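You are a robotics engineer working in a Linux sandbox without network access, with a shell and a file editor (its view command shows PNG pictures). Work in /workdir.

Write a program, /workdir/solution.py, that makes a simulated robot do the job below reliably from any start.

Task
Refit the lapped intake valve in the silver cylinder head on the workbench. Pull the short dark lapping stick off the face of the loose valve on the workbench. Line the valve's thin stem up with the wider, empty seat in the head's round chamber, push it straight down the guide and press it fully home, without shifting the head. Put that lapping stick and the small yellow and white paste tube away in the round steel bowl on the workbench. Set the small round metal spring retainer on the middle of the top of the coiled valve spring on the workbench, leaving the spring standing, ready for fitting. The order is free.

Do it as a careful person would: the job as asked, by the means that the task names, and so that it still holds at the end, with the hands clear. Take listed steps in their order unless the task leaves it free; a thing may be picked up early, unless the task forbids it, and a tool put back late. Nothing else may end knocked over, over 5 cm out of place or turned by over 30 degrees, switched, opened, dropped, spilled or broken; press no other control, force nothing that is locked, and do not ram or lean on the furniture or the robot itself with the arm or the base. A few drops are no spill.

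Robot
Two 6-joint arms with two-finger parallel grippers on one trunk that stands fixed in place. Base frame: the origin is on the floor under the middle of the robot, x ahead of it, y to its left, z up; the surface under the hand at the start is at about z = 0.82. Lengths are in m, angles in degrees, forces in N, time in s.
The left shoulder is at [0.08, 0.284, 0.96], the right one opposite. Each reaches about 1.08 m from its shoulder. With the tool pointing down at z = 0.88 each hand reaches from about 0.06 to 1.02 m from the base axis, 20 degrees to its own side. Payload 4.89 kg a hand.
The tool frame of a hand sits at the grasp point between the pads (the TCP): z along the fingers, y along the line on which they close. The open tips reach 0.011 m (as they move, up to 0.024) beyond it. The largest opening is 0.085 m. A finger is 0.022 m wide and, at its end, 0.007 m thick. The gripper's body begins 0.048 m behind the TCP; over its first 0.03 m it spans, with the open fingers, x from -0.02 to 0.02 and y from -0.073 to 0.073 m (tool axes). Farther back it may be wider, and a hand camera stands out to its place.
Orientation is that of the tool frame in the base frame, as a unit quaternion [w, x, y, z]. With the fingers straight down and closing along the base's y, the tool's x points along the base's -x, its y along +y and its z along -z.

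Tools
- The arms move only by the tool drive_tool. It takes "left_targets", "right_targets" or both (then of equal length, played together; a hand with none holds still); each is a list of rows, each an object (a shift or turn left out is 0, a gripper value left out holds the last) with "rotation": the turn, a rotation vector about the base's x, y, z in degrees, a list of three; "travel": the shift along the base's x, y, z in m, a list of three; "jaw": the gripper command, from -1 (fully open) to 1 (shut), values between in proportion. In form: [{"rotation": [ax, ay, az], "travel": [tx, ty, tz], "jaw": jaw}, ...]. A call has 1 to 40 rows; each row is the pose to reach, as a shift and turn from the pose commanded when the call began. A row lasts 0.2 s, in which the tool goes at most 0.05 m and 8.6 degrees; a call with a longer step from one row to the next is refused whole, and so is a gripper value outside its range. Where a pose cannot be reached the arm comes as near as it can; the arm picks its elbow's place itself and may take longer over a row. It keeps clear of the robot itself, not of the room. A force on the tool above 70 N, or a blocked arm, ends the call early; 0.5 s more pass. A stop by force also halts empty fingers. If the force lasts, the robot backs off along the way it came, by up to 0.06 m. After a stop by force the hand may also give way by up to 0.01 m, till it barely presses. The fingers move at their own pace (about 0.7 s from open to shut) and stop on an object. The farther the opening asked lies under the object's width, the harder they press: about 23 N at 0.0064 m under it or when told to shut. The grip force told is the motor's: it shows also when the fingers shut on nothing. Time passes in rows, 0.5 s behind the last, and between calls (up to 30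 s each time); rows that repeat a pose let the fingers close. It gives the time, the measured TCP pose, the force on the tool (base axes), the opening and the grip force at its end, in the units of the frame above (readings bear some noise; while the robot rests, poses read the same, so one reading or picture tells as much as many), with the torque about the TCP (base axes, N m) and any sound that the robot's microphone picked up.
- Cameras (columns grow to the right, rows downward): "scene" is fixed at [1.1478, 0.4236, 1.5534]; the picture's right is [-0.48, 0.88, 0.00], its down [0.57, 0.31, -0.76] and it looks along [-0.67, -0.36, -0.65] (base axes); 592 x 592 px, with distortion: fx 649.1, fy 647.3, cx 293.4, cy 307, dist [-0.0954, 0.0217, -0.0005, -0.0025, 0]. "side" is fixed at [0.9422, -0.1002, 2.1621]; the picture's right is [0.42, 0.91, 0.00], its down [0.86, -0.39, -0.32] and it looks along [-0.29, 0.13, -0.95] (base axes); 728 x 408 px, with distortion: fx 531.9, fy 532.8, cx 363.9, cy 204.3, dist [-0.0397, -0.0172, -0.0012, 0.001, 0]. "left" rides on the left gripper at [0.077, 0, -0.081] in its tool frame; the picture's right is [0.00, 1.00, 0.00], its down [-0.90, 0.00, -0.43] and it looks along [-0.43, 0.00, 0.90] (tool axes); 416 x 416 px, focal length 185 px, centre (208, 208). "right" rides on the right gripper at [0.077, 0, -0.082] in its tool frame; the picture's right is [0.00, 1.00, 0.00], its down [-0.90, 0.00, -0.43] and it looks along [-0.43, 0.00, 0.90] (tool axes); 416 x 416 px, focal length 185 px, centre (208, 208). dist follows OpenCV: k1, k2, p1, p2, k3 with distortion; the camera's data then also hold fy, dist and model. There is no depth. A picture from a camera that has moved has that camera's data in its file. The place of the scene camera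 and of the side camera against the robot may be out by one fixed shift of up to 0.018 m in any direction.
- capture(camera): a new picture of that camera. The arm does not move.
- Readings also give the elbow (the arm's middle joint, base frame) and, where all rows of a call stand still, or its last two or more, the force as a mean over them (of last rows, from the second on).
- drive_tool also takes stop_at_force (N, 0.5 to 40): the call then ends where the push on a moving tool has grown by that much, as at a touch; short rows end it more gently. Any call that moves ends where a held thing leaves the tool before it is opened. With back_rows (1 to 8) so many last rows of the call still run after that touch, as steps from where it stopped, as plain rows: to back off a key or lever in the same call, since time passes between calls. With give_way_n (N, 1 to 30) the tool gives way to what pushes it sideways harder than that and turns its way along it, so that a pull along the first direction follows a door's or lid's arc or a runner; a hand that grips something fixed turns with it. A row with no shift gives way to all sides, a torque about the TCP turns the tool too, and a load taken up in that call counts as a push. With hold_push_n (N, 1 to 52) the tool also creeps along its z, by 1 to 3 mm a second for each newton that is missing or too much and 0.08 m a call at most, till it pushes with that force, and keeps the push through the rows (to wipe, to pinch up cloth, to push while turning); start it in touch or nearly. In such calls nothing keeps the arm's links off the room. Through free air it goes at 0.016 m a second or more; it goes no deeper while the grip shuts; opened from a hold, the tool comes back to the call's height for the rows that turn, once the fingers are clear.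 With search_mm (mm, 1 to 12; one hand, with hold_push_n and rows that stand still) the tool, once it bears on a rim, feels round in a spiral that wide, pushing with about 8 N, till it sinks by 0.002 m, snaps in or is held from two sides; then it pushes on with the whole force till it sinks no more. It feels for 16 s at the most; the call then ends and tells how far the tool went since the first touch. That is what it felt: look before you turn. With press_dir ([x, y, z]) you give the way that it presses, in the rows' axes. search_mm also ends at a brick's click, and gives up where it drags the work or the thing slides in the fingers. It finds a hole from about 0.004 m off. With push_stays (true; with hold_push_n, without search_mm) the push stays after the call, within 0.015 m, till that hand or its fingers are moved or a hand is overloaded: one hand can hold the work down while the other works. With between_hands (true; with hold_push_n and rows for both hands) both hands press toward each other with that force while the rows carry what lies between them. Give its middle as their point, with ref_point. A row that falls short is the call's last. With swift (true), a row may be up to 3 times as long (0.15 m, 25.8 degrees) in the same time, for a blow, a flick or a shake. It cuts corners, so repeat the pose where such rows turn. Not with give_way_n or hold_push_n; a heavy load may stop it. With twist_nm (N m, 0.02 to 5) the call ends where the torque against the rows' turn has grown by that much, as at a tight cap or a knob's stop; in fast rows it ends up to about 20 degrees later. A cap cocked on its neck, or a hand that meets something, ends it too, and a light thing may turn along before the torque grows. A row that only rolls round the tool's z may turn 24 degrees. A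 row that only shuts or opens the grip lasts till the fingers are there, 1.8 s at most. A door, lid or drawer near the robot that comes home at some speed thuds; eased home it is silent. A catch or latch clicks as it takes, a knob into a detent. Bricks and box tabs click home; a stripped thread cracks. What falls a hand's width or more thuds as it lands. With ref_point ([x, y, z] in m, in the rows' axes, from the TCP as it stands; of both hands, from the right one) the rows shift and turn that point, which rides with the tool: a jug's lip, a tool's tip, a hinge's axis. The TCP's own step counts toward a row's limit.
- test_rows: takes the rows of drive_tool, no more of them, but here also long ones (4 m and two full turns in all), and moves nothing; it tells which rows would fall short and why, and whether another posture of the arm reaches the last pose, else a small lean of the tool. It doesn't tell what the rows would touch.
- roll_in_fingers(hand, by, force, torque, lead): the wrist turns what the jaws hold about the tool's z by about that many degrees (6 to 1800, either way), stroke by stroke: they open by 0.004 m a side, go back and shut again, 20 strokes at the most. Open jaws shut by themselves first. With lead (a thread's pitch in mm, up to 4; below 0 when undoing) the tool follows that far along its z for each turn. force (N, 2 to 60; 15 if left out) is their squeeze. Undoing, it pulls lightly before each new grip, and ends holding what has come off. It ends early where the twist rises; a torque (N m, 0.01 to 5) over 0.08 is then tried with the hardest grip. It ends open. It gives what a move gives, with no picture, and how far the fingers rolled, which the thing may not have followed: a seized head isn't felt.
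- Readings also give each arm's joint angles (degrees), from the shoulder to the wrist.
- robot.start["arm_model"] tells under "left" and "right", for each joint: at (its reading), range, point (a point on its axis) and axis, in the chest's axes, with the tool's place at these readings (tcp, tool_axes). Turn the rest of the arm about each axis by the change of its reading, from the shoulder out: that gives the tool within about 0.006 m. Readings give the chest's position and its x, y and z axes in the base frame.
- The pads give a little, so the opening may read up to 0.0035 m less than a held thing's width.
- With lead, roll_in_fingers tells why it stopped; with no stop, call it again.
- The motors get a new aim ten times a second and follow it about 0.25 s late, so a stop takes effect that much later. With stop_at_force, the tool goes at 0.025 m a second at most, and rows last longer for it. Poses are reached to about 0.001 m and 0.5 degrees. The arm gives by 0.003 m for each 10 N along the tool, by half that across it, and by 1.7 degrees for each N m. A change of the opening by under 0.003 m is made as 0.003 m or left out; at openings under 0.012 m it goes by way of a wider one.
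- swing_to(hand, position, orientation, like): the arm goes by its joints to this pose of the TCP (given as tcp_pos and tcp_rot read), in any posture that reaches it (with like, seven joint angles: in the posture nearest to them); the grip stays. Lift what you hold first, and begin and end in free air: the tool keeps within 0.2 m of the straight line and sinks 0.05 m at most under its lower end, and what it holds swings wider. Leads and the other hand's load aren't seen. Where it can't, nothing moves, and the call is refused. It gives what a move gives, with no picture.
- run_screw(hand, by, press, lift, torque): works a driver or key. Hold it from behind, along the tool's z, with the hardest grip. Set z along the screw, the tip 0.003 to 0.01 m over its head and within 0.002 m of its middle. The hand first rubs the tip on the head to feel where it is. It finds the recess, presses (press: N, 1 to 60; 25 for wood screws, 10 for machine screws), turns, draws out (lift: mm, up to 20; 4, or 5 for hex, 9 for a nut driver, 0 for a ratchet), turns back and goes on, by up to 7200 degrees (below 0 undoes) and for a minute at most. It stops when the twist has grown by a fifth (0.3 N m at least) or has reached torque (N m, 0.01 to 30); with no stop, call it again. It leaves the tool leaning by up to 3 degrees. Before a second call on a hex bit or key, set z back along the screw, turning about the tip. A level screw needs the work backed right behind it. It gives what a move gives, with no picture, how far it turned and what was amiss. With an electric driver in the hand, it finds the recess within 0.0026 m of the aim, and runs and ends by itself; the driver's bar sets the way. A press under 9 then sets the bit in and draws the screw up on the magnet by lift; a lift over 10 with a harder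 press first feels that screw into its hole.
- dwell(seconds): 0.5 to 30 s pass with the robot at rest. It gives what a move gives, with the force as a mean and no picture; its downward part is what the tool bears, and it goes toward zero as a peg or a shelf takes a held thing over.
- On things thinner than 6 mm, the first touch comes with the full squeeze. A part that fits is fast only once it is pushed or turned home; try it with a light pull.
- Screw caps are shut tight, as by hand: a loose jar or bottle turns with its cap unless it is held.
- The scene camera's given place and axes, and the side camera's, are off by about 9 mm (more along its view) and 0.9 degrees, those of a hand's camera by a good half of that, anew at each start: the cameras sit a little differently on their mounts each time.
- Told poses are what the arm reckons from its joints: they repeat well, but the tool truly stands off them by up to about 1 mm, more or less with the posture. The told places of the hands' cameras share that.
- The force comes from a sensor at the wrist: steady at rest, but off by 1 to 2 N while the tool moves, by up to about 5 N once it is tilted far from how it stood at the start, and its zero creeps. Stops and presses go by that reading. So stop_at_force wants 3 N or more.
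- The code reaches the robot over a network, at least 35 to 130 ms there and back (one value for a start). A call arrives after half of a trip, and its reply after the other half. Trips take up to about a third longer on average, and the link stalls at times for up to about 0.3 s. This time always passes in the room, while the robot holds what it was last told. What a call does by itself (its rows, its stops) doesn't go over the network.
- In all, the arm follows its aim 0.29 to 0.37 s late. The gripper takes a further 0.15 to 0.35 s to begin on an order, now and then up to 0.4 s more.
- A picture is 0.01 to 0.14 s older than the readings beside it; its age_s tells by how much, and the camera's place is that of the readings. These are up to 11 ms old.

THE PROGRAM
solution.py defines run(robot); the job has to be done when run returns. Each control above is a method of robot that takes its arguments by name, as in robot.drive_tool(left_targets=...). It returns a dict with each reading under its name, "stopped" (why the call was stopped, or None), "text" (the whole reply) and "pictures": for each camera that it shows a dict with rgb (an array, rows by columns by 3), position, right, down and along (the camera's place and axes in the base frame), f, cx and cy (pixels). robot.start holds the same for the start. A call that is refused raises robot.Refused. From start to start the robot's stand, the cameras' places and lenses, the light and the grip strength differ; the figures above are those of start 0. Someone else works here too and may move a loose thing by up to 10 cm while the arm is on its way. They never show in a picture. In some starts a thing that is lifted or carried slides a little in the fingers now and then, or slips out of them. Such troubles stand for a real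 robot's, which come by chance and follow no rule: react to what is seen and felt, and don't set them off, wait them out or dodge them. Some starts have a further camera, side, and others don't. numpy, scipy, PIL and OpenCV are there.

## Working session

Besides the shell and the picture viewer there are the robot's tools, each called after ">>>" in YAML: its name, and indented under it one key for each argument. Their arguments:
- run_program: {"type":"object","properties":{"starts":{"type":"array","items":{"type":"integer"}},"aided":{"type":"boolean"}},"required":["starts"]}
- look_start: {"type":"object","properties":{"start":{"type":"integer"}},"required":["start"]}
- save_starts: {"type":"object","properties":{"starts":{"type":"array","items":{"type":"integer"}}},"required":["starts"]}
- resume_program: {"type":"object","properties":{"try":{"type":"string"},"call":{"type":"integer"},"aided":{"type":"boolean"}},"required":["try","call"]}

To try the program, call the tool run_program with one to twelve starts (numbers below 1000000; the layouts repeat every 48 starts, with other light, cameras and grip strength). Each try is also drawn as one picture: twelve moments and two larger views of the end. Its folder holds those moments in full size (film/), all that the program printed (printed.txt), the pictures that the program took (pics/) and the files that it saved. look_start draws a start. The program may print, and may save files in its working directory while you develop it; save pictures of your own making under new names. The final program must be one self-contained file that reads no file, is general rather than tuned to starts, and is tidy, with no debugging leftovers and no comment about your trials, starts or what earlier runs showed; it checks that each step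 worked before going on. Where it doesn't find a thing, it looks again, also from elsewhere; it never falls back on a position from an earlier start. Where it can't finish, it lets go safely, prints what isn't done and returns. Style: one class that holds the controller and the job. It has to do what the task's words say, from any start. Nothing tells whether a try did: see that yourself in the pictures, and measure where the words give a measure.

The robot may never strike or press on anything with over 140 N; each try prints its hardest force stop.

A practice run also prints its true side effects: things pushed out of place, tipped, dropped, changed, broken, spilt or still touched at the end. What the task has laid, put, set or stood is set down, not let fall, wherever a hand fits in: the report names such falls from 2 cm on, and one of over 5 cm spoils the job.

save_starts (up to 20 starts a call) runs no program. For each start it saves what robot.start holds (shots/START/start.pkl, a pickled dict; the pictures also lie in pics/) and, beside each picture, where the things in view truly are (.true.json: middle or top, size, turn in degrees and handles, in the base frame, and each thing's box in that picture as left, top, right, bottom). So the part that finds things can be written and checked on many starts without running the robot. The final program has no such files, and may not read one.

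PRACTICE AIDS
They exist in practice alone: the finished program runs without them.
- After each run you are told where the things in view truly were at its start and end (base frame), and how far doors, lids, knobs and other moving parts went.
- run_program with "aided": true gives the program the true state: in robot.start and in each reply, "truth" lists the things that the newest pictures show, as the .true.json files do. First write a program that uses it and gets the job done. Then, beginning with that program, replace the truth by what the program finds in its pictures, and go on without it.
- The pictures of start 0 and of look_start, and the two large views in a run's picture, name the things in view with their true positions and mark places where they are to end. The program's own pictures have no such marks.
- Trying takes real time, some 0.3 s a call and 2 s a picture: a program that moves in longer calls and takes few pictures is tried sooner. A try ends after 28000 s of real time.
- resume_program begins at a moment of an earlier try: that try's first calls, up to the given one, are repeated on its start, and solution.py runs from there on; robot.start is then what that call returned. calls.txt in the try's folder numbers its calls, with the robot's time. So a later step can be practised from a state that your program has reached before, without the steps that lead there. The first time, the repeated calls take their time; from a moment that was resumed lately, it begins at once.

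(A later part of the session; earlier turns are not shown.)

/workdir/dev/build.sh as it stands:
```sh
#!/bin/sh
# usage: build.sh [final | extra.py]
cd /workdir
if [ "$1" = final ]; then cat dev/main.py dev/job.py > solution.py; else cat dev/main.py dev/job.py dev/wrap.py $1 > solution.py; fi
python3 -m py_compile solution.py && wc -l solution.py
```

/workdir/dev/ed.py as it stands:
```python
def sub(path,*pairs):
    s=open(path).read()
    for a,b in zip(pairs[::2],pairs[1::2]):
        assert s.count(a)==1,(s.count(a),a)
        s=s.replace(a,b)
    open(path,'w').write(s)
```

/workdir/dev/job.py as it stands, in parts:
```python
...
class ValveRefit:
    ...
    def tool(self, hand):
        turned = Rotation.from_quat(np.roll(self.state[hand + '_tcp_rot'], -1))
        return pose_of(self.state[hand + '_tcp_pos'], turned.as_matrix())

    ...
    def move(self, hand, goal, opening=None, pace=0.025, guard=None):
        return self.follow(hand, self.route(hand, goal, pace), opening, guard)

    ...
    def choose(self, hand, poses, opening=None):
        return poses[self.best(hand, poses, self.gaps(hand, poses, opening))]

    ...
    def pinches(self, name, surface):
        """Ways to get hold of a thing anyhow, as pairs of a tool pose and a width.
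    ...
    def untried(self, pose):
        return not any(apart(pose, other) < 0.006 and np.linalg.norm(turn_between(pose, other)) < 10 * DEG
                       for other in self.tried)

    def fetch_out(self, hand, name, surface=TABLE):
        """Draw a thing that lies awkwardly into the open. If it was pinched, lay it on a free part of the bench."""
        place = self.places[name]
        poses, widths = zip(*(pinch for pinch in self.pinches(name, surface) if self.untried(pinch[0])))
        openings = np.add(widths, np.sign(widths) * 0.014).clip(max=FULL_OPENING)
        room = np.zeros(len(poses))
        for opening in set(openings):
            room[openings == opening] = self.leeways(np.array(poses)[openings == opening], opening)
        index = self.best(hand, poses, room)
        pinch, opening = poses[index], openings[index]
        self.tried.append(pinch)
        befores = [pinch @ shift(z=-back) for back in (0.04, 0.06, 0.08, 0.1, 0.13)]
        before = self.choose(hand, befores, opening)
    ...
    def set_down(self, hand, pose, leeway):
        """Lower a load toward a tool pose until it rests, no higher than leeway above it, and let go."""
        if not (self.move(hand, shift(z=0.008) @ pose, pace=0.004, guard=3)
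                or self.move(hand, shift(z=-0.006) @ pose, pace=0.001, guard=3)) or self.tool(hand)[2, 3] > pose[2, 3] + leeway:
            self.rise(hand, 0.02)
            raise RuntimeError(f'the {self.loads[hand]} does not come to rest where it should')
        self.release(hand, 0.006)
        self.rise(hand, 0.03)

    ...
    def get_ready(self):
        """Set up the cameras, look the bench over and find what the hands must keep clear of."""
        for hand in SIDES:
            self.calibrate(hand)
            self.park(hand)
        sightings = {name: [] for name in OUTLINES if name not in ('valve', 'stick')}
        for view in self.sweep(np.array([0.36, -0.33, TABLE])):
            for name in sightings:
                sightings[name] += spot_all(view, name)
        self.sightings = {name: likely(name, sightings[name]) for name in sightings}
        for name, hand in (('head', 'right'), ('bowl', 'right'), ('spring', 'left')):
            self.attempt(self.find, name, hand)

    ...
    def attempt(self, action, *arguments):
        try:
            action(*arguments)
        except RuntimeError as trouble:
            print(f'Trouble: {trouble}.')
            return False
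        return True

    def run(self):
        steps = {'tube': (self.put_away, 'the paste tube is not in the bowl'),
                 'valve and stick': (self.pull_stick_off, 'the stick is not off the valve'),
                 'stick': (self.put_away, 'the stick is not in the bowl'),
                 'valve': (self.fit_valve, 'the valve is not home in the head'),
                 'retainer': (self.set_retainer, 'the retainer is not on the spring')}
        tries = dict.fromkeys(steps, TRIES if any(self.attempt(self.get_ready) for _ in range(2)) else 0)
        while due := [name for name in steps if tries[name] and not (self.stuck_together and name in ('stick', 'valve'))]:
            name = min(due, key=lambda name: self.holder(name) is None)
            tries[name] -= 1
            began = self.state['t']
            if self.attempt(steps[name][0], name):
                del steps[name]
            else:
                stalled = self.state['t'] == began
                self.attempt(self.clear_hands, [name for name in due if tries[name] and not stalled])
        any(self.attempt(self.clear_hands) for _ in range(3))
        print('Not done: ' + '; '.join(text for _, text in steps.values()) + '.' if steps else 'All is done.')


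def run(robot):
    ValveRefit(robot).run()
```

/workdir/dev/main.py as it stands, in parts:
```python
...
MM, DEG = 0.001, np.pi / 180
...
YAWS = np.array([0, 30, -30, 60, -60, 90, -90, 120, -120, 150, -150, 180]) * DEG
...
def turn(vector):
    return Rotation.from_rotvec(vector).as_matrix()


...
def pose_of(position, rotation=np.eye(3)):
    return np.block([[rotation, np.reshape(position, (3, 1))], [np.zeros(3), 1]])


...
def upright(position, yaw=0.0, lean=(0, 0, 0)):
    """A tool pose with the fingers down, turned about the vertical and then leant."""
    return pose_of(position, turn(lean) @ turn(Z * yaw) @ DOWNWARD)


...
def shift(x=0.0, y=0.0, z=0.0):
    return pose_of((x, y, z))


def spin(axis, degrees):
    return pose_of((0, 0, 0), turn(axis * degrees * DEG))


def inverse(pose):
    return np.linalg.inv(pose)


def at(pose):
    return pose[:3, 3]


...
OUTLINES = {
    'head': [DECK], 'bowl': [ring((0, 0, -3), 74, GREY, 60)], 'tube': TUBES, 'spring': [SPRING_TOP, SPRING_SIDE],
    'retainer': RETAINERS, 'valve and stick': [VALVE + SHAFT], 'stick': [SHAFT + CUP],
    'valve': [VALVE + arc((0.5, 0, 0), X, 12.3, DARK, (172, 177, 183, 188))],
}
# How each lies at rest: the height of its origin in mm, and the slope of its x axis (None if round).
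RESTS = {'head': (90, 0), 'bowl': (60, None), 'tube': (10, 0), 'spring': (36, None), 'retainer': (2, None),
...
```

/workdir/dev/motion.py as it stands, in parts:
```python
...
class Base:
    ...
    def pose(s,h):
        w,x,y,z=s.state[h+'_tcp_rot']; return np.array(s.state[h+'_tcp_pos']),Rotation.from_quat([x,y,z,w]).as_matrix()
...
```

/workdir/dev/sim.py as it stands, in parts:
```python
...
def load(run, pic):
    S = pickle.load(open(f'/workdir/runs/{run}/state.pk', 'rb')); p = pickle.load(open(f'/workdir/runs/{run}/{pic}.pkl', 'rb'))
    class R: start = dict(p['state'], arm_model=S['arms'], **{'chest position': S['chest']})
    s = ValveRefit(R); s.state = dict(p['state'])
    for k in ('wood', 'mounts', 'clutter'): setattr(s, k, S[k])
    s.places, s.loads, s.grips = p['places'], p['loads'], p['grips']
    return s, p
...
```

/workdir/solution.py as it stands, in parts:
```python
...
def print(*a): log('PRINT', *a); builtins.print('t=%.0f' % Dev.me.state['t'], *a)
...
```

```bash
cd /workdir && awk '/^insert/{c++} c>=1' runs/017_start42/log.txt | grep "MOVED\|PRINT\|fit \|face\|^[a-z]" | grep -v "^find\|^clear\|^meeting\|^fallen" | sed 's/  */ /g' | cut -c1-140 | head -60
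```

```text
insert
 MOVED intake valve [0.504, 0.124, 0.855] -> [0.623, -0.11, 0.957] -11.0 4
 fit <genexpr> 0.73 d [-0.3 -0.3 0. ] rot [ 0. 0. -0.3]
PRINT Trouble: the stem does not go down the guide.
fit_valve valve
measure_stem
 MOVED intake valve [0.623, -0.11, 0.957] -> [0.422, -0.095, 0.852] -115.0 44
 fit measure_stem 0.89 d [-0.1 1.7 0. ] rot [-0. 0. 2.7]
 MOVED intake valve [0.422, -0.095, 0.852] -> [0.423, -0.093, 0.854] -175.0 48
 fit measure_stem 0.89 d [-1.3 1.2 0. ] rot [ 0. -0. 1.1]
PRINT Trouble: the valve slipped out of the right hand.
fit_valve valve
seated
 MOVED intake valve [0.423, -0.093, 0.854] -> [0.422, -0.089, 0.828] -122.0 81
 fit seated 0.11 d [-4. -2.6 0. ] rot [ 0. 0. -0.]
hand_over
pick_up valve left
take left valve
 fit <genexpr> 0.89 d [-1. 0.1 0. ] rot [ 0. -0. 0.1]
 MOVED intake valve [0.422, -0.089, 0.828] -> [0.425, -0.095, 0.854] -116.0 46
 fit valve_in_left_hand 0.71 d [-1.1 -0.4 0.1] rot [ 0. -0.7 0.6]
measure_stem
 fit measure_stem 0.93 d [0.1 2.1 0. ] rot [ 0. -0. -1.3]
 fit measure_stem 0.91 d [0.5 1.8 0. ] rot [ 0. -0. -0.3]
 fit measure_stem 0.90 d [-0.1 2. 0. ] rot [ 0. -0. -1.1]
 face [ 0.5 -0.3 17.9] tip [-0.1 0.6 85.9]
insert
 MOVED intake valve [0.425, -0.095, 0.854] -> [0.623, -0.11, 0.957] -11.0 4
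 fit <genexpr> 0.73 d [-0.1 -0. 0. ] rot [ 0. 0. -0.2]
PRINT Trouble: the stem does not go down the guide.
fit_valve valve
measure_stem
 MOVED intake valve [0.623, -0.11, 0.957] -> [0.421, -0.114, 0.853] -116.0 46
 fit measure_stem 0.90 d [-0.4 0.9 0. ] rot [0. 0. 4.5]
 MOVED intake valve [0.421, -0.114, 0.853] -> [0.423, -0.113, 0.854] -176.0 49
 fit measure_stem 0.88 d [-1.6 1.7 0. ] rot [-0. -0. 0.6]
 MOVED intake valve [0.423, -0.113, 0.854] -> [0.422, -0.116, 0.851] -18.0 41
 fit measure_stem 0.89 d [1.4 0.9 0. ] rot [0. 0. 0.9]
 face [-0.1 0.4 17.5] tip [ 1.2 -4.9 85.3]
insert
 MOVED intake valve [0.422, -0.116, 0.851] -> [0.623, -0.108, 0.956] -11.0 1
 fit <genexpr> 0.87 d [ 0. -0.1 0. ] rot [ 0. 0. -0.2]
press_home
seated
 MOVED intake valve [0.623, -0.108, 0.956] -> [0.623, -0.108, 0.867] -3.0 0
 fit seated 0.90 d [-0.1 -0.2 0. ] rot [ 0. 0. -0.]
set_retainer retainer
pick_up retainer left
take left retainer
 fit <genexpr> 0.16 d [ 6.1 -2.4 0. ] rot [ 0. 0. -0.]
 fit <genexpr> 0.48 d [1.4 0.5 0. ] rot [ 0. 0. -0.]
 fit <genexpr> 0.78 d [0.1 0. 0. ] rot [0. 0. 0.3]
 MOVED spring retainer [0.43, 0.19, 0.823] -> [0.574, 0.23, 0.878] -90.0 0
 fit <genexpr> 0.52 d [ 0.2 -0.1 0. ] rot [0. 0. 0.2]
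 fit <genexpr> 0.96 d [ 0.1 -0.1 0. ] rot [ 0. 0. -0.]
set_down left
 MOVED spring retainer [0.574, 0.23, 0.878] -> [0.55, 0.23, 0.859] -91.0 0
PRINT All is done.
cpu 125.37767482299999 MB 237.98
```

```bash
cd /workdir && dev/build.sh final && awk 'length>120{print FILENAME": "FNR": "length": "$0}' dev/main.py dev/job.py; python3 -m pyflakes solution.py 2>&1 | head; python3 - <<'E'
import ast,re
src=open('solution.py').read(); t=ast.parse(src)
names=[n.name for n in ast.walk(t) if isinstance(n,ast.FunctionDef)]+[x.id for n in t.body if isinstance(n,ast.Assign) for tg in n.targets for x in ast.walk(tg) if isinstance(x,ast.Name)]
print([n for n in names if len(re.findall(r'\b'+n+r'\b',src))<2])
import pickle,glob
for s in range(37,47):
    T=pickle.load(open(sorted(glob.glob(f'runs/017_start{s}/0*.pkl'))[-1],'rb'))['truth']; print(s,T['cylinder head']['centre'],T['cylinder head']['yaw'],end=' | ')
E
grep -h "spot valve \|spot stick \|spot tube \|spot retainer \|spot spring " runs/017_start*/log.txt | awk '{k=$2; if($3=="and"){k="vs"; s=$6} else s=$4; if (s>0.4) print k, s}' | sort | awk '{a[$1]=a[$1]" "$2} END{for(k in a) print k":"a[k]}' | cut -c1-420
```

```text
1276 solution.py
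dev/job.py: 509: 128:                 or self.move(hand, shift(z=-0.006) @ pose, pace=0.001, guard=3)) or self.tool(hand)[2, 3] > pose[2, 3] + leeway:
dev/job.py: 519: 124:         poses = [pose_of(point, turn(Z * yaw)) @ spin(Y, -(slope or 0)) @ inverse(self.grips[hand]) for yaw in YAWS + np.pi]
dev/job.py: 748: 128:         end = self.choose(hand, [upright(at(place), yaw) @ over for yaw in np.multiply((90, -90, 60, -60, 30, -30), DEG)], 0.03)
dev/job.py: 825: 122:         while due := [name for name in steps if tries[name] and not (self.stuck_together and name in ('stick', 'valve'))]:
python3.13: No module named pyflakes
['__init__']
37 [0.615, -0.119, 0.865] 15.0 | 38 [0.615, -0.119, 0.865] 15.0 | 39 [0.615, -0.119, 0.865] 15.0 | 40 [0.615, -0.119, 0.865] 15.0 | 41 [0.615, -0.119, 0.865] 15.0 | 42 [0.615, -0.119, 0.865] 15.0 | 43 [0.615, -0.119, 0.865] 15.0 | 44 [0.615, -0.119, 0.865] 15.0 | 45 [0.615, -0.119, 0.865] 15.0 | 46 [0.615, -0.119, 0.865] 15.0 | retainer: 0.45 0.45 0.47 0.48 0.49 0.50 0.50 0.50 0.50 0.50 0.51 0.51 0.51 0.52 0.52 0.53 0.53 0.53 0.54 0.54 0.54 0.54 0.54 0.54 0.54 0.55 0.56 0.56 0.56 0.57 0.57 0.58 0.59 0.59 0.59 0.60 0.60 0.61 0.61 0.61 0.62 0.63 0.64 0.64 0.64 0.65 0.65 0.65 0.65 0.66 0.67 0.67 0.68 0.69 0.95 0.95 0.99 0.99 1.04 1.05 1.06 1.07 1.07 1.08 1.08 1.08 1.09 1.11 1.13 1.14 1.14 1.16 1.16 1.17
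tube: 0.79 0.80 0.82 0.83 0.84 0.84 0.85 0.85 0.86 0.86 0.86 0.86 0.87 0.87 0.87 0.90 0.90 0.91 0.92 0.94 0.94 0.94 0.94 0.94 0.95 0.95 0.96
spring: 0.50 0.51 0.51 0.53 0.53 0.54 0.54 0.54 0.55 0.56 0.56 0.57 0.57 0.57 0.58 0.59 0.59 0.59 0.59 0.59 0.59 0.60 0.61 0.61 0.61 0.61 0.62 0.63 0.63 0.63 0.63 0.64 0.64 0.73 0.73 0.75 0.77 0.79 0.79 0.80 0.81 0.81 0.81 0.81 0.81 0.82 0.85 0.85 0.86 0.86 0.87 0.87 0.88 0.89 0.90 0.90 0.90 0.91 0.91 0.91 0.92 0.92 0.92 0.93 0.93 0.93 0.93 0.94 0.94 0.95 0.95 0.95 0.96 0.96 0.96
valve: 0.41 0.60 0.67 0.75 0.80 0.81
vs: 0.56 0.71 0.79 0.80 0.80 0.82 0.82 0.84 0.84 0.84 0.85 0.86 0.86 0.87 0.87 0.87 0.87 0.88 0.88 0.88 0.88 0.88 0.88 0.88 0.89 0.90 0.90 0.90 0.91 0.92 0.92
```

```bash
cd /workdir/dev && python3 - <<'E'
from ed import sub
sub('job.py',
"""        if not (self.move(hand, shift(z=0.008) @ pose, pace=0.004, guard=3)
                or self.move(hand, shift(z=-0.006) @ pose, pace=0.001, guard=3)) or self.tool(hand)[2, 3] > pose[2, 3] + leeway:
""",
"""        rests = (self.move(hand, shift(z=0.008) @ pose, pace=0.004, guard=3)
                 or self.move(hand, shift(z=-0.006) @ pose, pace=0.001, guard=3))
        if not rests or self.tool(hand)[2, 3] > pose[2, 3] + leeway:
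""",
"""        poses = [pose_of(point, turn(Z * yaw)) @ spin(Y, -(slope or 0)) @ inverse(self.grips[hand]) for yaw in YAWS + np.pi]
""",
"""        rest = spin(Y, -(slope or 0)) @ inverse(self.grips[hand])
        poses = [pose_of(point, turn(Z * yaw)) @ rest for yaw in YAWS + np.pi]
""",
"""        end = self.choose(hand, [upright(at(place), yaw) @ over for yaw in np.multiply((90, -90, 60, -60, 30, -30), DEG)], 0.03)
""",
"""        end = self.choose(hand, [upright(at(place), yaw * DEG) @ over for yaw in (90, -90, 60, -60, 30, -30)], 0.03)
""",
"""        while due := [name for name in steps if tries[name] and not (self.stuck_together and name in ('stick', 'valve'))]:
""",
"""        while due := [name for name in steps if tries[name] and not (self.stuck_together and name in PARTED)]:
""",
"""        except RuntimeError as trouble:
            print(f'Trouble: {trouble}.')
""",
"""        except (RuntimeError, ValueError, LookupError) as trouble:
            print(f'Trouble: {trouble}.')
""",
"""        poses, widths = zip(*(pinch for pinch in self.pinches(name, surface) if self.untried(pinch[0])))
""",
"""        if not (pinches := [pinch for pinch in self.pinches(name, surface) if self.untried(pinch[0])]):
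            raise RuntimeError(f'there is no way to get at the {name}')
        poses, widths = zip(*pinches)
""",
"""        sightings = {name: [] for name in OUTLINES if name not in ('valve', 'stick')}
""",
"""        sightings = {name: [] for name in OUTLINES if name not in PARTED}
""",
"""    def run(self):
        steps""",
'''    def run(self):
        """Work through the steps, that of a thing in hand first. After one that stalls, the hands start empty."""
        steps''')
sub('main.py',
"""# How each lies at rest""",
"""PARTED = ('valve', 'stick')
# How each lies at rest""")
E
cd .. && dev/build.sh final && awk 'length>120' solution.py | wc -l; python3 -c "
for s in (5001,5013,5025,5038,5042,60010,60025,60037,700001,700030): print(s, s%48, end='; ')"; grep -l . runs/*/printed.txt | head -0; for m in 0 1 2 3 15 16 31 32 47; do python3 - <<E
import json,glob
f=sorted(glob.glob('shots/$m/**/*scene*.true.json',recursive=True))[0]
d=json.load(open(f)); d=d if isinstance(d,list) else d.get('things',d)
print($m,[t.get('centre') for t in d if t['name']=='cylinder head'],end=' ')
E
done
```

```text
1282 solution.py
0
5001 9; 5013 21; 5025 33; 5038 46; 5042 2; 60010 10; 60025 25; 60037 37; 700001 17; 700030 46; 0 [[0.615, -0.069, 0.865]] 1 [[0.615, -0.169, 0.865]] 2 [[0.615, -0.119, 0.865]] 3 [[0.615, -0.069, 0.865]] 15 [[0.615, -0.069, 0.865]] 16 [[0.615, -0.169, 0.865]] 31 [[0.615, -0.119, 0.865]] 32 [[0.615, -0.169, 0.865]] 47 [[0.615, -0.119, 0.865]] 
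```

```bash
cd /workdir && python3 - <<'E'
import json,glob,collections
L=collections.defaultdict(list)
for m in range(48):
    f=sorted(glob.glob(f'shots/{m}/**/*scene*.true.json',recursive=True))[0]
    d=json.load(open(f)); d=d if isinstance(d,list) else d.get('things',d)
    L[[t.get('centre') for t in d if t['name']=='cylinder head'][0][1]].append(m)
print(dict(L))
E
cp solution.py dev/final_v1.py
```

```text
{-0.069: [0, 3, 6, 9, 12, 15, 18, 21, 24, 27], -0.169: [1, 4, 7, 10, 13, 16, 19, 22, 25, 28, 30, 32], -0.119: [2, 5, 8, 11, 14, 17, 20, 23, 26, 29, 31, 33, 34, 35, 36, 37, 38, 39, 40, 41, 42, 43, 44, 45, 46, 47]}
```

>>> run_program:
  starts: [5001,5013,5043,60010,60025,60004,60032,5042,5025,700001]
  aided: false

```text
start 5001: the program ran to its end; ended at 467 s after 214 calls; force stops 0; side effects: none; picture: runs/018_start5001/film.png
truly, at the start (base frame, m): intake valve middle [0.585, 0.1, 0.835], turned -136.0 degrees; lapping stick middle [0.648, 0.076, 0.829], turned -136.0 degrees; steel wash bowl middle [0.83, 0.06, 0.85], turned -90.0 degrees; valve paste tube middle [0.529, -0.22, 0.829], turned 10.0 degrees; spring retainer middle [0.43, 0.24, 0.823], turned -90.0 degrees; valve spring middle [0.55, 0.28, 0.838], turned -90.0 degrees; exhaust valve middle [0.63, -0.083, 0.867], turned 15.0 degrees; cylinder head middle [0.615, -0.069, 0.865], turned 15.0 degrees; tube cap middle [0.499, -0.22, 0.83], turned 10.0 degrees; wire brush middle [0.658, -0.309, 0.828], turned -110.0 degrees; steel valve tray middle [0.75, 0.26, 0.842], turned -84.0 degrees; cotton rag middle [0.578, 0.476, 0.821], its own corners [[0.47, 0.583, 0.822], [0.471, 0.367, 0.822], [0.689, 0.368, 0.821], [0.685, 0.588, 0.822]], 98% lying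 open
truly, at the end (base frame, m): intake valve middle [0.624, -0.058, 0.867], turned -12.0 degrees; lapping stick middle [0.842, 0.043, 0.832], turned 125.0 degrees; steel wash bowl middle [0.831, 0.058, 0.85], turned -90.0 degrees; valve paste tube middle [0.825, 0.071, 0.833], turned 100.0 degrees; spring retainer middle [0.549, 0.28, 0.859], turned -90.0 degrees; valve spring middle [0.55, 0.28, 0.838], turned -90.0 degrees; bottle cap middle [0.35, -0.7, 1.019], turned -90.0 degrees; labelled petrol bottle middle [0.35, -0.7, 0.921], turned -90.0 degrees; paint brush middle [0.55, -0.58, 0.827], turned -70.0 degrees; cotton rag middle [0.578, 0.476, 0.821], its own corners [[0.47, 0.583, 0.822], [0.471, 0.367, 0.822], [0.689, 0.368, 0.821], [0.685, 0.588, 0.822]], 98% lying open; wire brush middle [0.658, -0.309, 0.828], turned -110.0 degrees
truly, parts that move: left workbench drawer slides from 0 (shut) to 320 (open) mm: 0 at the start, 0 to 0 on the way, 0 at the end; right workbench drawer slides from 0 (shut) to 320 (open) mm: 0 at the start, 0 to 0 on the way, 0 at the end
All is done.

start 5013: the program ran to its end; ended at 465 s after 220 calls; force stops 0; side effects: none; picture: runs/018_start5013/film.png
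truly, at the start (base frame, m): intake valve middle [0.585, 0.1, 0.835], turned -136.0 degrees; intake valve guide top [0.624, -0.058, 0.834], turned 15.0 degrees; lapping stick middle [0.648, 0.076, 0.829], turned -136.0 degrees; steel wash bowl middle [0.83, 0.06, 0.85], turned -90.0 degrees; valve paste tube middle [0.529, -0.22, 0.829], turned 10.0 degrees; spring retainer middle [0.43, 0.24, 0.823], turned -90.0 degrees; valve spring middle [0.55, 0.28, 0.838], turned -90.0 degrees; exhaust valve middle [0.63, -0.083, 0.867], turned 15.0 degrees; cylinder head middle [0.615, -0.069, 0.865], turned 15.0 degrees; tube cap middle [0.499, -0.22, 0.83], turned 10.0 degrees; wire brush middle [0.658, -0.309, 0.828], turned -110.0 degrees; cotton rag middle [0.578, 0.476, 0.821], its own corners [[0.47, 0.583, 0.822], [0.471, 0.367, 0.822], [0.689, 0.368, 0.821], [0.685, 0.588, 0.822]], 98% lying open; steel valve tray middle [0.75, 0.26, 0.842], turned -84.0 degrees
truly, at the end (base frame, m): intake valve middle [0.624, -0.058, 0.867], turned -10.0 degrees; lapping stick middle [0.844, 0.04, 0.831], turned 122.0 degrees; steel wash bowl middle [0.83, 0.058, 0.85], turned -90.0 degrees; valve paste tube middle [0.825, 0.071, 0.833], turned 43.0 degrees; spring retainer middle [0.551, 0.28, 0.859], turned -90.0 degrees; valve spring middle [0.55, 0.28, 0.838], turned -90.0 degrees; bottle cap middle [0.35, -0.7, 1.019], turned -90.0 degrees; labelled petrol bottle middle [0.35, -0.7, 0.921], turned -90.0 degrees; paint brush middle [0.55, -0.58, 0.827], turned -70.0 degrees; cotton rag middle [0.578, 0.476, 0.821], its own corners [[0.47, 0.583, 0.822], [0.471, 0.367, 0.822], [0.689, 0.368, 0.821], [0.685, 0.588, 0.822]], 98% lying open; wire brush middle [0.658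, -0.309, 0.828], turned -110.0 degrees
All is done.

start 5043: the program ran to its end; ended at 604 s after 318 calls; force stops 0; side effects: none; picture: runs/018_start5043/film.png
truly, at the start (base frame, m): intake valve middle [0.585, 0.1, 0.835], turned -136.0 degrees; intake valve guide top [0.624, -0.058, 0.834], turned 15.0 degrees; lapping stick middle [0.648, 0.076, 0.829], turned -136.0 degrees; steel wash bowl middle [0.83, 0.06, 0.85], turned -90.0 degrees; valve paste tube middle [0.529, -0.22, 0.829], turned 10.0 degrees; spring retainer middle [0.43, 0.24, 0.823], turned -90.0 degrees; valve spring middle [0.55, 0.28, 0.838], turned -90.0 degrees; exhaust valve middle [0.63, -0.083, 0.867], turned 15.0 degrees; cylinder head middle [0.615, -0.069, 0.865], turned 15.0 degrees; tube cap middle [0.499, -0.22, 0.83], turned 10.0 degrees; cotton rag middle [0.578, 0.476, 0.821], its own corners [[0.47, 0.582, 0.822], [0.471, 0.367, 0.822], [0.689, 0.368, 0.821], [0.685, 0.588, 0.822]], 98% lying open; steel valve tray middle [0.75, 0.26, 0.842], turned -84.0 degrees; wire brush middle [0.658, -0.309, 0.828], turned -110.0 degrees; torch middle [0.88, 0.47, 0.842], turned -75.0 degrees
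truly, at the end (base frame, m): intake valve middle [0.624, -0.058, 0.867], turned -11.0 degrees; intake valve guide top [0.624, -0.058, 0.834], turned 15.0 degrees; lapping stick middle [0.843, 0.041, 0.831], turned 123.0 degrees; steel wash bowl middle [0.831, 0.059, 0.85], turned -90.0 degrees; valve paste tube middle [0.828, 0.071, 0.833], turned 40.0 degrees; spring retainer middle [0.55, 0.279, 0.859], turned -90.0 degrees; valve spring middle [0.55, 0.28, 0.838], turned -90.0 degrees; bottle cap middle [0.35, -0.7, 1.019], turned -90.0 degrees; labelled petrol bottle middle [0.35, -0.7, 0.921], turned -90.0 degrees; paint brush middle [0.55, -0.58, 0.827], turned -70.0 degrees; cotton rag middle [0.578, 0.476, 0.821], its own corners [[0.47, 0.582, 0.822], [0.471, 0.367, 0.822], [0.689, 0.368, 0.821], [0.685, 0.588, 0.822]], 98% lying open; spray can middle [0.3, -0.78, 1.411], turned 175.0 degrees; wire brush middle [0.658, -0.309, 0.828], turned -110.0 degrees
truly, parts that move: left workbench drawer slides from 0 (shut) to 320 (open) mm: 0 at the start, 0 to 0 on the way, 0 at the end
Trouble: the stem does not go down the guide.
Trouble: the retainer slipped out of the left hand.
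All is done.

start 60010: the program ran to its end; ended at 462 s after 217 calls; force stops 0; side effects: none; picture: runs/018_start60010/film.png
truly, at the start (base frame, m): intake valve middle [0.585, 0.0, 0.835], turned -136.0 degrees; intake valve guide top [0.624, -0.158, 0.834], turned 15.0 degrees; lapping stick middle [0.648, -0.024, 0.829], turned -136.0 degrees; steel wash bowl middle [0.83, -0.04, 0.85], turned -90.0 degrees; valve paste tube middle [0.529, -0.32, 0.829], turned 10.0 degrees; spring retainer middle [0.43, 0.14, 0.823], turned -90.0 degrees; valve spring middle [0.55, 0.18, 0.838], turned -90.0 degrees; exhaust valve middle [0.63, -0.183, 0.867], turned 15.0 degrees; cylinder head middle [0.615, -0.169, 0.865], turned 15.0 degrees; tube cap middle [0.499, -0.32, 0.83], turned 10.0 degrees; wire brush middle [0.658, -0.409, 0.828], turned -110.0 degrees; steel valve tray middle [0.75, 0.16, 0.842], turned -84.0 degrees; cotton rag middle [0.578, 0.376, 0.821], its own corners [[0.47, 0.482, 0.822], [0.471, 0.267, 0.822], [0.689, 0.268, 0.821], [0.685, 0.488, 0.822]], 98% lying open
truly, at the end (base frame, m): intake valve middle [0.624, -0.158, 0.867], turned -12.0 degrees; intake valve guide top [0.624, -0.158, 0.834], turned 15.0 degrees; lapping stick middle [0.84, -0.06, 0.832], turned -65.0 degrees; steel wash bowl middle [0.833, -0.041, 0.85], turned -92.0 degrees; valve paste tube middle [0.827, -0.026, 0.833], turned 34.0 degrees; spring retainer middle [0.55, 0.18, 0.859], turned -90.0 degrees; valve spring middle [0.55, 0.18, 0.838], turned -90.0 degrees; bottle cap middle [0.35, -0.8, 1.019], turned -90.0 degrees; labelled petrol bottle middle [0.35, -0.8, 0.921], turned -90.0 degrees; cotton rag middle [0.578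, 0.376, 0.821], its own corners [[0.47, 0.482, 0.822], [0.471, 0.267, 0.822], [0.689, 0.268, 0.821], [0.685, 0.488, 0.822]], 98% lying open; paint brush middle [0.55, -0.68, 0.827], turned -70.0 degrees; wire brush middle [0.658, -0.409, 0.828], turned -110.0 degrees
truly, parts that move: right workbench drawer slides from 0 (shut) to 320 (open) mm: 0 at the start, 0 to 0 on the way, 0 at the end; left workbench drawer slides from 0 (shut) to 320 (open) mm: 0 at the start, 0 to 0 on the way, 0 at the end
All is done.

start 60025: the program ran to its end; ended at 487 s after 226 calls; force stops 0; side effects: none; picture: runs/018_start60025/film.png
truly, at the start (base frame, m): intake valve middle [0.585, 0.0, 0.835], turned -136.0 degrees; intake valve guide top [0.624, -0.158, 0.834], turned 15.0 degrees; lapping stick middle [0.648, -0.024, 0.829], turned -136.0 degrees; steel wash bowl middle [0.83, -0.04, 0.85], turned -90.0 degrees; valve paste tube middle [0.529, -0.32, 0.829], turned 10.0 degrees; spring retainer middle [0.43, 0.14, 0.823], turned -90.0 degrees; valve spring middle [0.55, 0.18, 0.838], turned -90.0 degrees; exhaust valve middle [0.63, -0.183, 0.867], turned 15.0 degrees; cylinder head middle [0.615, -0.169, 0.865], turned 15.0 degrees; wire brush middle [0.658, -0.409, 0.828], turned -110.0 degrees; tube cap middle [0.499, -0.32, 0.83], turned 10.0 degrees; oil can middle [0.87, -0.45, 0.913], turned 70.0 degrees; steel valve tray middle [0.75, 0.16, 0.842], turned -84.0 degrees; cotton rag middle [0.578, 0.376, 0.821], its own corners [[0.47, 0.482, 0.822], [0.471, 0.267, 0.822], [0.689, 0.268, 0.821], [0.685, 0.488, 0.822]], 98% lying open
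truly, at the end (base frame, m): intake valve middle [0.624, -0.158, 0.867], turned -11.0 degrees; intake valve guide top [0.624, -0.158, 0.834], turned 15.0 degrees; lapping stick middle [0.838, -0.06, 0.831], turned -63.0 degrees; steel wash bowl middle [0.83, -0.04, 0.85], turned -90.0 degrees; valve paste tube middle [0.829, -0.027, 0.833], turned -55.0 degrees; spring retainer middle [0.461, 0.169, 0.859], turned -90.0 degrees; valve spring middle [0.462, 0.169, 0.838], turned -91.0 degrees; bottle cap middle [0.35, -0.8, 1.019], turned -90.0 degrees; labelled petrol bottle middle [0.35, -0.8, 0.921], turned -90.0 degrees; cotton rag middle [0.578, 0.376, 0.821], its own corners [[0.47, 0.482, 0.822], [0.471, 0.267, 0.822], [0.689, 0.268, 0.821], [0.685, 0.488, 0.822]], 98% lying open; paint brush middle [0.55, -0.68, 0.827], turned -70.0 degrees; wire brush middle [0.658, -0.409, 0.828], turned -110.0 degrees
truly, parts that move: left workbench drawer slides from 0 (shut) to 320 (open) mm: 0 at the start, 0 to 0 on the way, 0 at the end
All is done.

start 60004: the program ran to its end; ended at 536 s after 248 calls; force stops 0; side effects: none; picture: runs/018_start60004/film.png
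truly, at the start (base frame, m): intake valve middle [0.585, 0.0, 0.835], turned -136.0 degrees; intake valve guide top [0.624, -0.158, 0.834], turned 15.0 degrees; lapping stick middle [0.648, -0.024, 0.829], turned -136.0 degrees; steel wash bowl middle [0.83, -0.04, 0.85], turned -90.0 degrees; valve paste tube middle [0.529, -0.32, 0.829], turned 10.0 degrees; spring retainer middle [0.43, 0.14, 0.823], turned -90.0 degrees; valve spring middle [0.55, 0.18, 0.838], turned -90.0 degrees; tube cap middle [0.499, -0.32, 0.83], turned 10.0 degrees; exhaust valve middle [0.63, -0.183, 0.867], turned 15.0 degrees; cylinder head middle [0.615, -0.169, 0.865], turned 15.0 degrees; wire brush middle [0.658, -0.409, 0.828], turned -110.0 degrees; cotton rag middle [0.578, 0.376, 0.821], its own corners [[0.47, 0.482, 0.822], [0.471, 0.267, 0.822], [0.689, 0.268, 0.821], [0.685, 0.488, 0.822]], 98% lying open; steel valve tray middle [0.75, 0.16, 0.842], turned -84.0 degrees; oil can middle [0.87, -0.45, 0.913], turned 70.0 degrees; paint brush middle [0.55, -0.68, 0.827], turned -70.0 degrees
truly, at the end (base frame, m): intake valve middle [0.624, -0.158, 0.867], turned -21.0 degrees; lapping stick middle [0.838, -0.058, 0.831], turned -64.0 degrees; steel wash bowl middle [0.831, -0.041, 0.85], turned -90.0 degrees; valve paste tube middle [0.826, -0.028, 0.833], turned 38.0 degrees; spring retainer middle [0.55, 0.179, 0.859], turned -90.0 degrees; valve spring middle [0.55, 0.18, 0.838], turned -90.0 degrees; labelled petrol bottle middle [0.35, -0.8, 0.921], turned -90.0 degrees; cotton rag middle [0.578, 0.376, 0.821], its own corners [[0.47, 0.482, 0.822], [0.471, 0.267, 0.822], [0.689, 0.268, 0.821], [0.685, 0.488, 0.822]], 98% lying open; paint brush middle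 [0.55, -0.68, 0.827], turned -70.0 degrees; wire brush middle [0.658, -0.409, 0.828], turned -110.0 degrees
truly, parts that move: right workbench drawer slides from 0 (shut) to 320 (open) mm: 0 at the start, 0 to 0 on the way, 0 at the end; left workbench drawer slides from 0 (shut) to 320 (open) mm: 0 at the start, 0 to 0 on the way, 0 at the end
Trouble: the tube slipped out of the right hand.
Trouble: the valve and stick slipped out of the left hand.
All is done.

start 60032: the program ran to its end; ended at 514 s after 243 calls; force stops 0; side effects: none; picture: runs/018_start60032/film.png
truly, at the start (base frame, m): intake valve middle [0.585, 0.0, 0.835], turned -136.0 degrees; intake valve guide top [0.624, -0.158, 0.834], turned 15.0 degrees; lapping stick middle [0.648, -0.024, 0.829], turned -136.0 degrees; steel wash bowl middle [0.83, -0.04, 0.85], turned -90.0 degrees; valve paste tube middle [0.529, -0.32, 0.829], turned 10.0 degrees; spring retainer middle [0.43, 0.14, 0.823], turned -90.0 degrees; valve spring middle [0.55, 0.18, 0.838], turned -90.0 degrees; exhaust valve middle [0.63, -0.183, 0.867], turned 15.0 degrees; cylinder head middle [0.615, -0.169, 0.865], turned 15.0 degrees; tube cap middle [0.499, -0.32, 0.83], turned 10.0 degrees; wire brush middle [0.658, -0.409, 0.828], turned -110.0 degrees; steel valve tray middle [0.75, 0.16, 0.842], turned -84.0 degrees; cotton rag middle [0.578, 0.376, 0.821], its own corners [[0.47, 0.482, 0.822], [0.471, 0.267, 0.822], [0.689, 0.268, 0.821], [0.685, 0.488, 0.822]], 98% lying open; oil can middle [0.87, -0.45, 0.913], turned 70.0 degrees
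truly, at the end (base frame, m): intake valve middle [0.624, -0.158, 0.867], turned -9.0 degrees; lapping stick middle [0.839, -0.06, 0.832], turned -63.0 degrees; steel wash bowl middle [0.83, -0.04, 0.85], turned -90.0 degrees; valve paste tube middle [0.826, -0.028, 0.833], turned 38.0 degrees; spring retainer middle [0.55, 0.18, 0.859], turned -88.0 degrees; valve spring middle [0.55, 0.18, 0.838], turned -90.0 degrees; bottle cap middle [0.35, -0.8, 1.019], turned -90.0 degrees; labelled petrol bottle middle [0.35, -0.8, 0.921], turned -90.0 degrees; cotton rag middle [0.578, 0.376, 0.821], its own corners [[0.47, 0.482, 0.822], [0.471, 0.267, 0.822], [0.689, 0.268, 0.821], [0.685, 0.488, 0.822]], 98% lying open; paint brush middle [0.55, -0.68, 0.827], turned -70.0 degrees; wire brush middle [0.658, -0.409, 0.828], turned -110.0 degrees
truly, parts that move: right workbench drawer slides from 0 (shut) to 320 (open) mm: 0 at the start, 0 to 0 on the way, 0 at the end; left workbench drawer slides from 0 (shut) to 320 (open) mm: 0 at the start, 0 to 0 on the way, 0 at the end
Trouble: the retainer has been moved.
All is done.

start 5042: the program ran to its end; ended at 441 s after 214 calls; force stops 0; side effects: none; picture: runs/018_start5042/film.png
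truly, at the start (base frame, m): intake valve middle [0.585, 0.05, 0.835], turned -136.0 degrees; intake valve guide top [0.624, -0.108, 0.834], turned 15.0 degrees; lapping stick middle [0.648, 0.026, 0.829], turned -136.0 degrees; steel wash bowl middle [0.83, 0.01, 0.85], turned -90.0 degrees; valve paste tube middle [0.529, -0.27, 0.829], turned 10.0 degrees; spring retainer middle [0.43, 0.19, 0.823], turned -90.0 degrees; valve spring middle [0.55, 0.23, 0.838], turned -90.0 degrees; exhaust valve middle [0.63, -0.133, 0.867], turned 15.0 degrees; steel valve tray middle [0.75, 0.21, 0.842], turned -84.0 degrees; cylinder head middle [0.615, -0.119, 0.865], turned 15.0 degrees; tube cap middle [0.499, -0.27, 0.83], turned 10.0 degrees; wire brush middle [0.658, -0.359, 0.828], turned -110.0 degrees; cotton rag middle [0.578, 0.426, 0.821], its own corners [[0.47, 0.532, 0.822], [0.471, 0.317, 0.822], [0.689, 0.318, 0.821], [0.685, 0.538, 0.822]], 98% lying open
truly, at the end (base frame, m): intake valve middle [0.623, -0.108, 0.867], turned -13.0 degrees; intake valve guide top [0.624, -0.108, 0.834], turned 15.0 degrees; lapping stick middle [0.843, -0.01, 0.831], turned 120.0 degrees; steel wash bowl middle [0.831, 0.008, 0.85], turned -90.0 degrees; valve paste tube middle [0.825, 0.021, 0.833], turned 41.0 degrees; spring retainer middle [0.55, 0.23, 0.859], turned -90.0 degrees; valve spring middle [0.55, 0.23, 0.838], turned -90.0 degrees; bottle cap middle [0.35, -0.75, 1.019], turned -90.0 degrees; labelled petrol bottle middle [0.35, -0.75, 0.921], turned -90.0 degrees; cotton rag middle [0.578, 0.426, 0.821], its own corners [[0.47, 0.532, 0.822], [0.471, 0.317, 0.822], [0.689, 0.318, 0.821], [0.685, 0.538, 0.822]], 98% lying open; paint brush middle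 [0.55, -0.63, 0.827], turned -70.0 degrees; wire brush middle [0.658, -0.359, 0.828], turned -110.0 degrees
truly, parts that move: right workbench drawer slides from 0 (shut) to 320 (open) mm: 0 at the start, 0 to 0 on the way, 0 at the end; left workbench drawer slides from 0 (shut) to 320 (open) mm: 0 at the start, 0 to 0 on the way, 0 at the end
All is done.

start 5025: the program ran to its end; ended at 607 s after 292 calls; force stops 0; side effects: none; picture: runs/018_start5025/film.png
truly, at the start (base frame, m): intake valve middle [0.585, 0.05, 0.835], turned -136.0 degrees; intake valve guide top [0.624, -0.108, 0.834], turned 15.0 degrees; lapping stick middle [0.648, 0.026, 0.829], turned -136.0 degrees; steel wash bowl middle [0.83, 0.01, 0.85], turned -90.0 degrees; valve paste tube middle [0.529, -0.27, 0.829], turned 10.0 degrees; spring retainer middle [0.43, 0.19, 0.823], turned -90.0 degrees; valve spring middle [0.55, 0.23, 0.838], turned -90.0 degrees; exhaust valve middle [0.63, -0.133, 0.867], turned 15.0 degrees; cylinder head middle [0.615, -0.119, 0.865], turned 15.0 degrees; tube cap middle [0.499, -0.27, 0.83], turned 10.0 degrees; wire brush middle [0.658, -0.359, 0.828], turned -110.0 degrees; steel valve tray middle [0.75, 0.21, 0.842], turned -84.0 degrees; cotton rag middle [0.578, 0.426, 0.821], its own corners [[0.47, 0.532, 0.822], [0.471, 0.317, 0.822], [0.689, 0.318, 0.821], [0.685, 0.538, 0.822]], 98% lying open; oil can middle [0.87, -0.4, 0.913], turned 70.0 degrees
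truly, at the end (base frame, m): intake valve middle [0.624, -0.108, 0.867], turned 79.0 degrees; lapping stick middle [0.841, -0.009, 0.832], turned 120.0 degrees; steel wash bowl middle [0.83, 0.009, 0.85], turned -90.0 degrees; valve paste tube middle [0.828, 0.022, 0.833], turned 40.0 degrees; spring retainer middle [0.55, 0.23, 0.859], turned -89.0 degrees; valve spring middle [0.55, 0.23, 0.838], turned -90.0 degrees; bottle cap middle [0.35, -0.75, 1.019], turned -90.0 degrees; labelled petrol bottle middle [0.35, -0.75, 0.921], turned -90.0 degrees; cotton rag middle [0.578, 0.426, 0.821], its own corners [[0.47, 0.532, 0.822], [0.471, 0.317, 0.822], [0.689, 0.318, 0.821], [0.685, 0.538, 0.822]], 98% lying open; paint brush middle [0.55, -0.63, 0.827], turned -70.0 degrees; wire brush middle [0.658, -0.359, 0.828], turned -110.0 degrees
truly, parts that move: right workbench drawer slides from 0 (shut) to 320 (open) mm: 0 at the start, 0 to 0 on the way, 0 at the end; left workbench drawer slides from 0 (shut) to 320 (open) mm: 0 at the start, 0 to 0 on the way, 0 at the end
Trouble: the valve slipped out of the left hand.
Trouble: the left hand missed the valve.
Trouble: the left hand missed the valve.
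All is done.

start 700001: the program ran to its end; ended at 463 s after 217 calls; force stops 0; side effects: none; picture: runs/018_start700001/film.png
truly, at the start (base frame, m): intake valve middle [0.585, 0.05, 0.835], turned -136.0 degrees; intake valve guide top [0.624, -0.108, 0.834], turned 15.0 degrees; lapping stick middle [0.648, 0.026, 0.829], turned -136.0 degrees; steel wash bowl middle [0.83, 0.01, 0.85], turned -90.0 degrees; valve paste tube middle [0.529, -0.27, 0.829], turned 10.0 degrees; spring retainer middle [0.43, 0.19, 0.823], turned -90.0 degrees; valve spring middle [0.55, 0.23, 0.838], turned -90.0 degrees; exhaust valve middle [0.63, -0.133, 0.867], turned 15.0 degrees; cylinder head middle [0.615, -0.119, 0.865], turned 15.0 degrees; tube cap middle [0.499, -0.27, 0.83], turned 10.0 degrees; steel valve tray middle [0.75, 0.21, 0.842], turned -84.0 degrees; cotton rag middle [0.578, 0.426, 0.821], its own corners [[0.47, 0.532, 0.822], [0.471, 0.317, 0.822], [0.689, 0.318, 0.821], [0.685, 0.538, 0.822]], 98% lying open; wire brush middle [0.658, -0.359, 0.828], turned -110.0 degrees; torch middle [0.88, 0.42, 0.842], turned -75.0 degrees
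truly, at the end (base frame, m): intake valve middle [0.624, -0.108, 0.867], turned -15.0 degrees; intake valve guide top [0.624, -0.108, 0.834], turned 15.0 degrees; lapping stick middle [0.841, -0.009, 0.832], turned 120.0 degrees; steel wash bowl middle [0.83, 0.01, 0.85], turned -90.0 degrees; valve paste tube middle [0.826, 0.021, 0.833], turned 43.0 degrees; spring retainer middle [0.55, 0.23, 0.859], turned -90.0 degrees; valve spring middle [0.55, 0.23, 0.838], turned -90.0 degrees; bottle cap middle [0.35, -0.75, 1.019], turned -90.0 degrees; labelled petrol bottle middle [0.35, -0.75, 0.921], turned -90.0 degrees; cotton rag middle [0.578, 0.426, 0.821], its own corners [[0.47, 0.532, 0.822], [0.471, 0.317, 0.822], [0.689, 0.318, 0.821], [0.685, 0.538, 0.822]], 98% lying open; paint brush middle [0.55, -0.63, 0.827], turned -70.0 degrees; wire brush middle [0.658, -0.359, 0.828], turned -110.0 degrees
truly, parts that move: right workbench drawer slides from 0 (shut) to 320 (open) mm: 0 at the start, 0 to 0 on the way, 0 at the end; left workbench drawer slides from 0 (shut) to 320 (open) mm: 0 at the start, 0 to 0 on the way, 0 at the end
All is done.
```

View /workdir/runs/018_start5025/film.png

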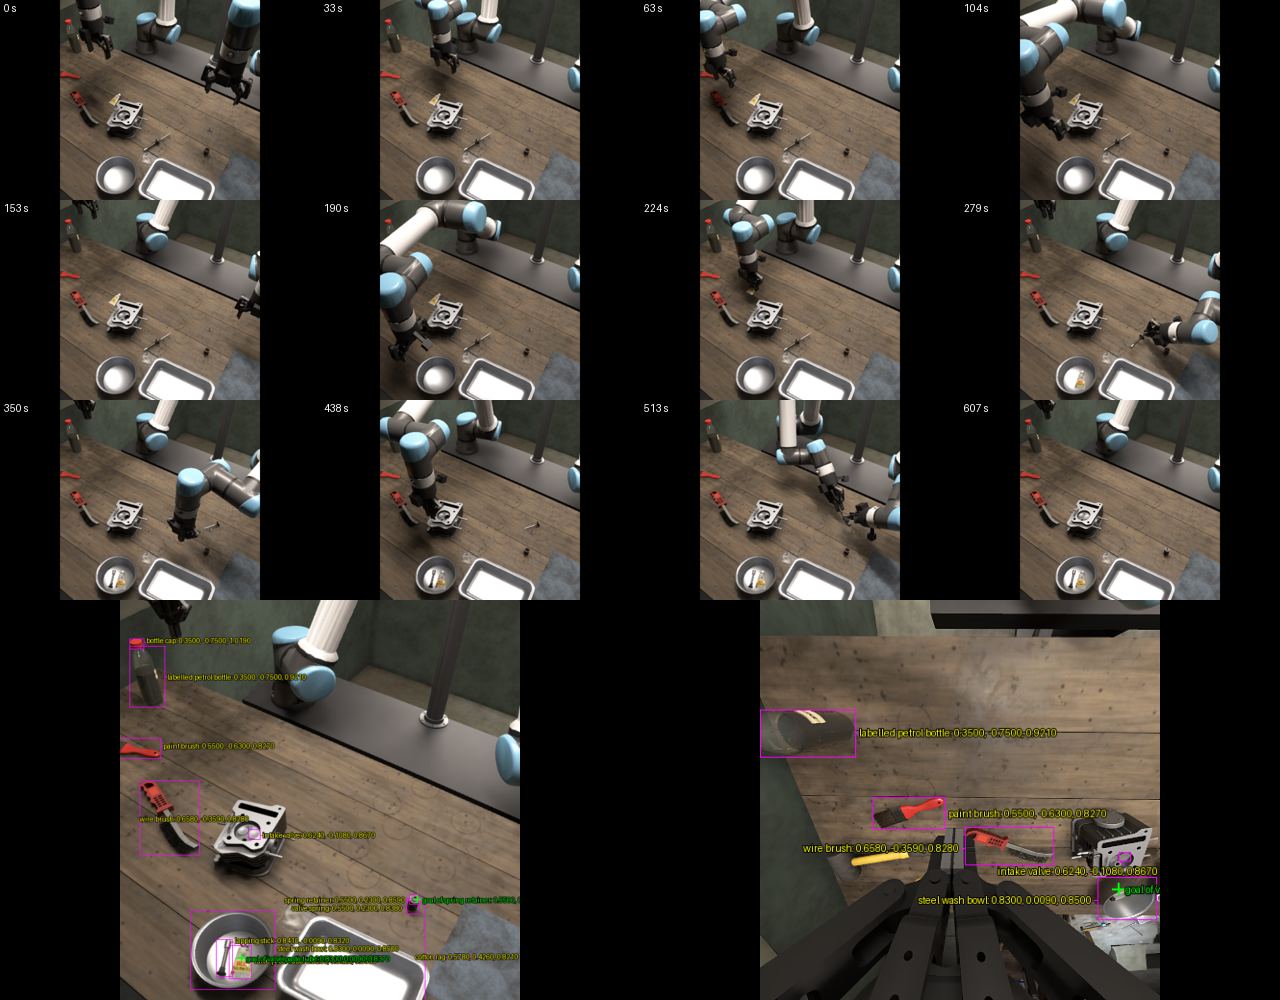

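```bash
cd /workdir; ls runs/018_start5025 runs/018_start5025/pics | head -80 | tr '\n' ' '; echo; sed -n 125,200p runs/018_start5025/calls.txt | cut -c1-170 | head -12; cat runs/018_start60025/printed.txt; ls runs/018_start60025/pics | tail -12 | tr '\n' ' '
```

```text
runs/018_start5025: calls.txt film film.png pics printed.txt solution.py  runs/018_start5025/pics: 000_left.json 000_left.png 000_right.json 000_right.png 000_scene.json 000_scene.png 000_side.json 000_side.png 003_left.json 003_left.png 007_left.json 007_left.png 011_left.json 011_left.png 014_left.json 014_left.png 019_right.json 019_right.png 023_right.json 023_right.png 027_right.json 027_right.png 030_right.json 030_right.png 035_right.json 035_right.png 039_right.json 039_right.png 043_right.json 043_right.png 047_right.json 047_right.png 051_right.json 051_right.png 055_right.json 055_right.png 060_left.json 060_left.png 064_left.json 064_left.png 068_left.json 068_left.png 072_left.json 072_left.png 076_left.json 076_left.png 080_left.json 080_left.png 085_right.json 085_right.png 089_right.json 089_right.png 093_left.json 093_left.png 099_right.json 099_right.png 105_right.json 105_right.png 113_right.json 113_right.png 123_right.json 123_right.png 127_left.json 127_left.png 132_left.json 132_left.png 143_right.json 143_right.png 152_right.json 152_right.png 161_right.json 
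125 305.4 s capture
126 309.9 s drive_tool
127 312.4 s drive_tool
128 313.7 s drive_tool
129 315.0 s drive_tool
130 316.5 s drive_tool
131 319.0 s drive_tool
132 320.1 s dwell
133 320.1 s capture
134 327.0 s drive_tool
135 328.2 s drive_tool
136 330.1 s drive_tool
All is done.
241_left.json 241_left.png 244_left.json 244_left.png 248_left.json 248_left.png 251_left.json 251_left.png 254_left.json 254_left.png 262_left.json 262_left.png 
```

```bash
cd /workdir && ls runs/018_start5025/pics/*.png | sed 's/.*\///' | tail -28 | tr '\n' ' '; echo; python3 - <<'E'
import glob,cv2,json,numpy as np
fs=[f for f in sorted(glob.glob('runs/018_start5025/pics/*_left.png')) if 165<int(f.split('/')[-1][:3])<240]
ims=[]
for f in fs[:8]:
    im=cv2.imread(f)[60:300,88:328]; im=cv2.resize(im,None,fx=1.3,fy=1.3,interpolation=cv2.INTER_CUBIC); cv2.putText(im,f.split('/')[-1][:3],(3,15),0,.5,(0,255,255)); ims.append(im)
    print(f[-12:], np.round(json.load(open(f[:-3]+'json')).get('position',[0]),3))
while len(ims)<8: ims.append(np.zeros_like(ims[0]))
cv2.imwrite('pics/a.png',np.vstack([np.hstack(ims[:4]),np.hstack(ims[4:])]))
E
```

```text
185_left.png 188_left.png 192_left.png 195_left.png 198_left.png 201_left.png 204_left.png 214_right.png 219_left.png 222_left.png 232_right.png 236_left.png 239_left.png 248_left.png 252_right.png 255_right.png 263_left.png 267_left.png 272_left.png 279_right.png 296_right.png 300_left.png 303_left.png 309_left.png 312_left.png 315_left.png 321_left.png 330_left.png 
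176_left.png [0.519 0.134 1.006]
179_left.png [0.542 0.113 1.122]
182_left.png [0.669 0.093 1.007]
185_left.png [0.511 0.047 1.007]
188_left.png [0.55  0.08  1.071]
192_left.png [0.51  0.047 1.006]
195_left.png [0.55  0.02  1.006]
198_left.png [0.361 0.081 1.071]
```

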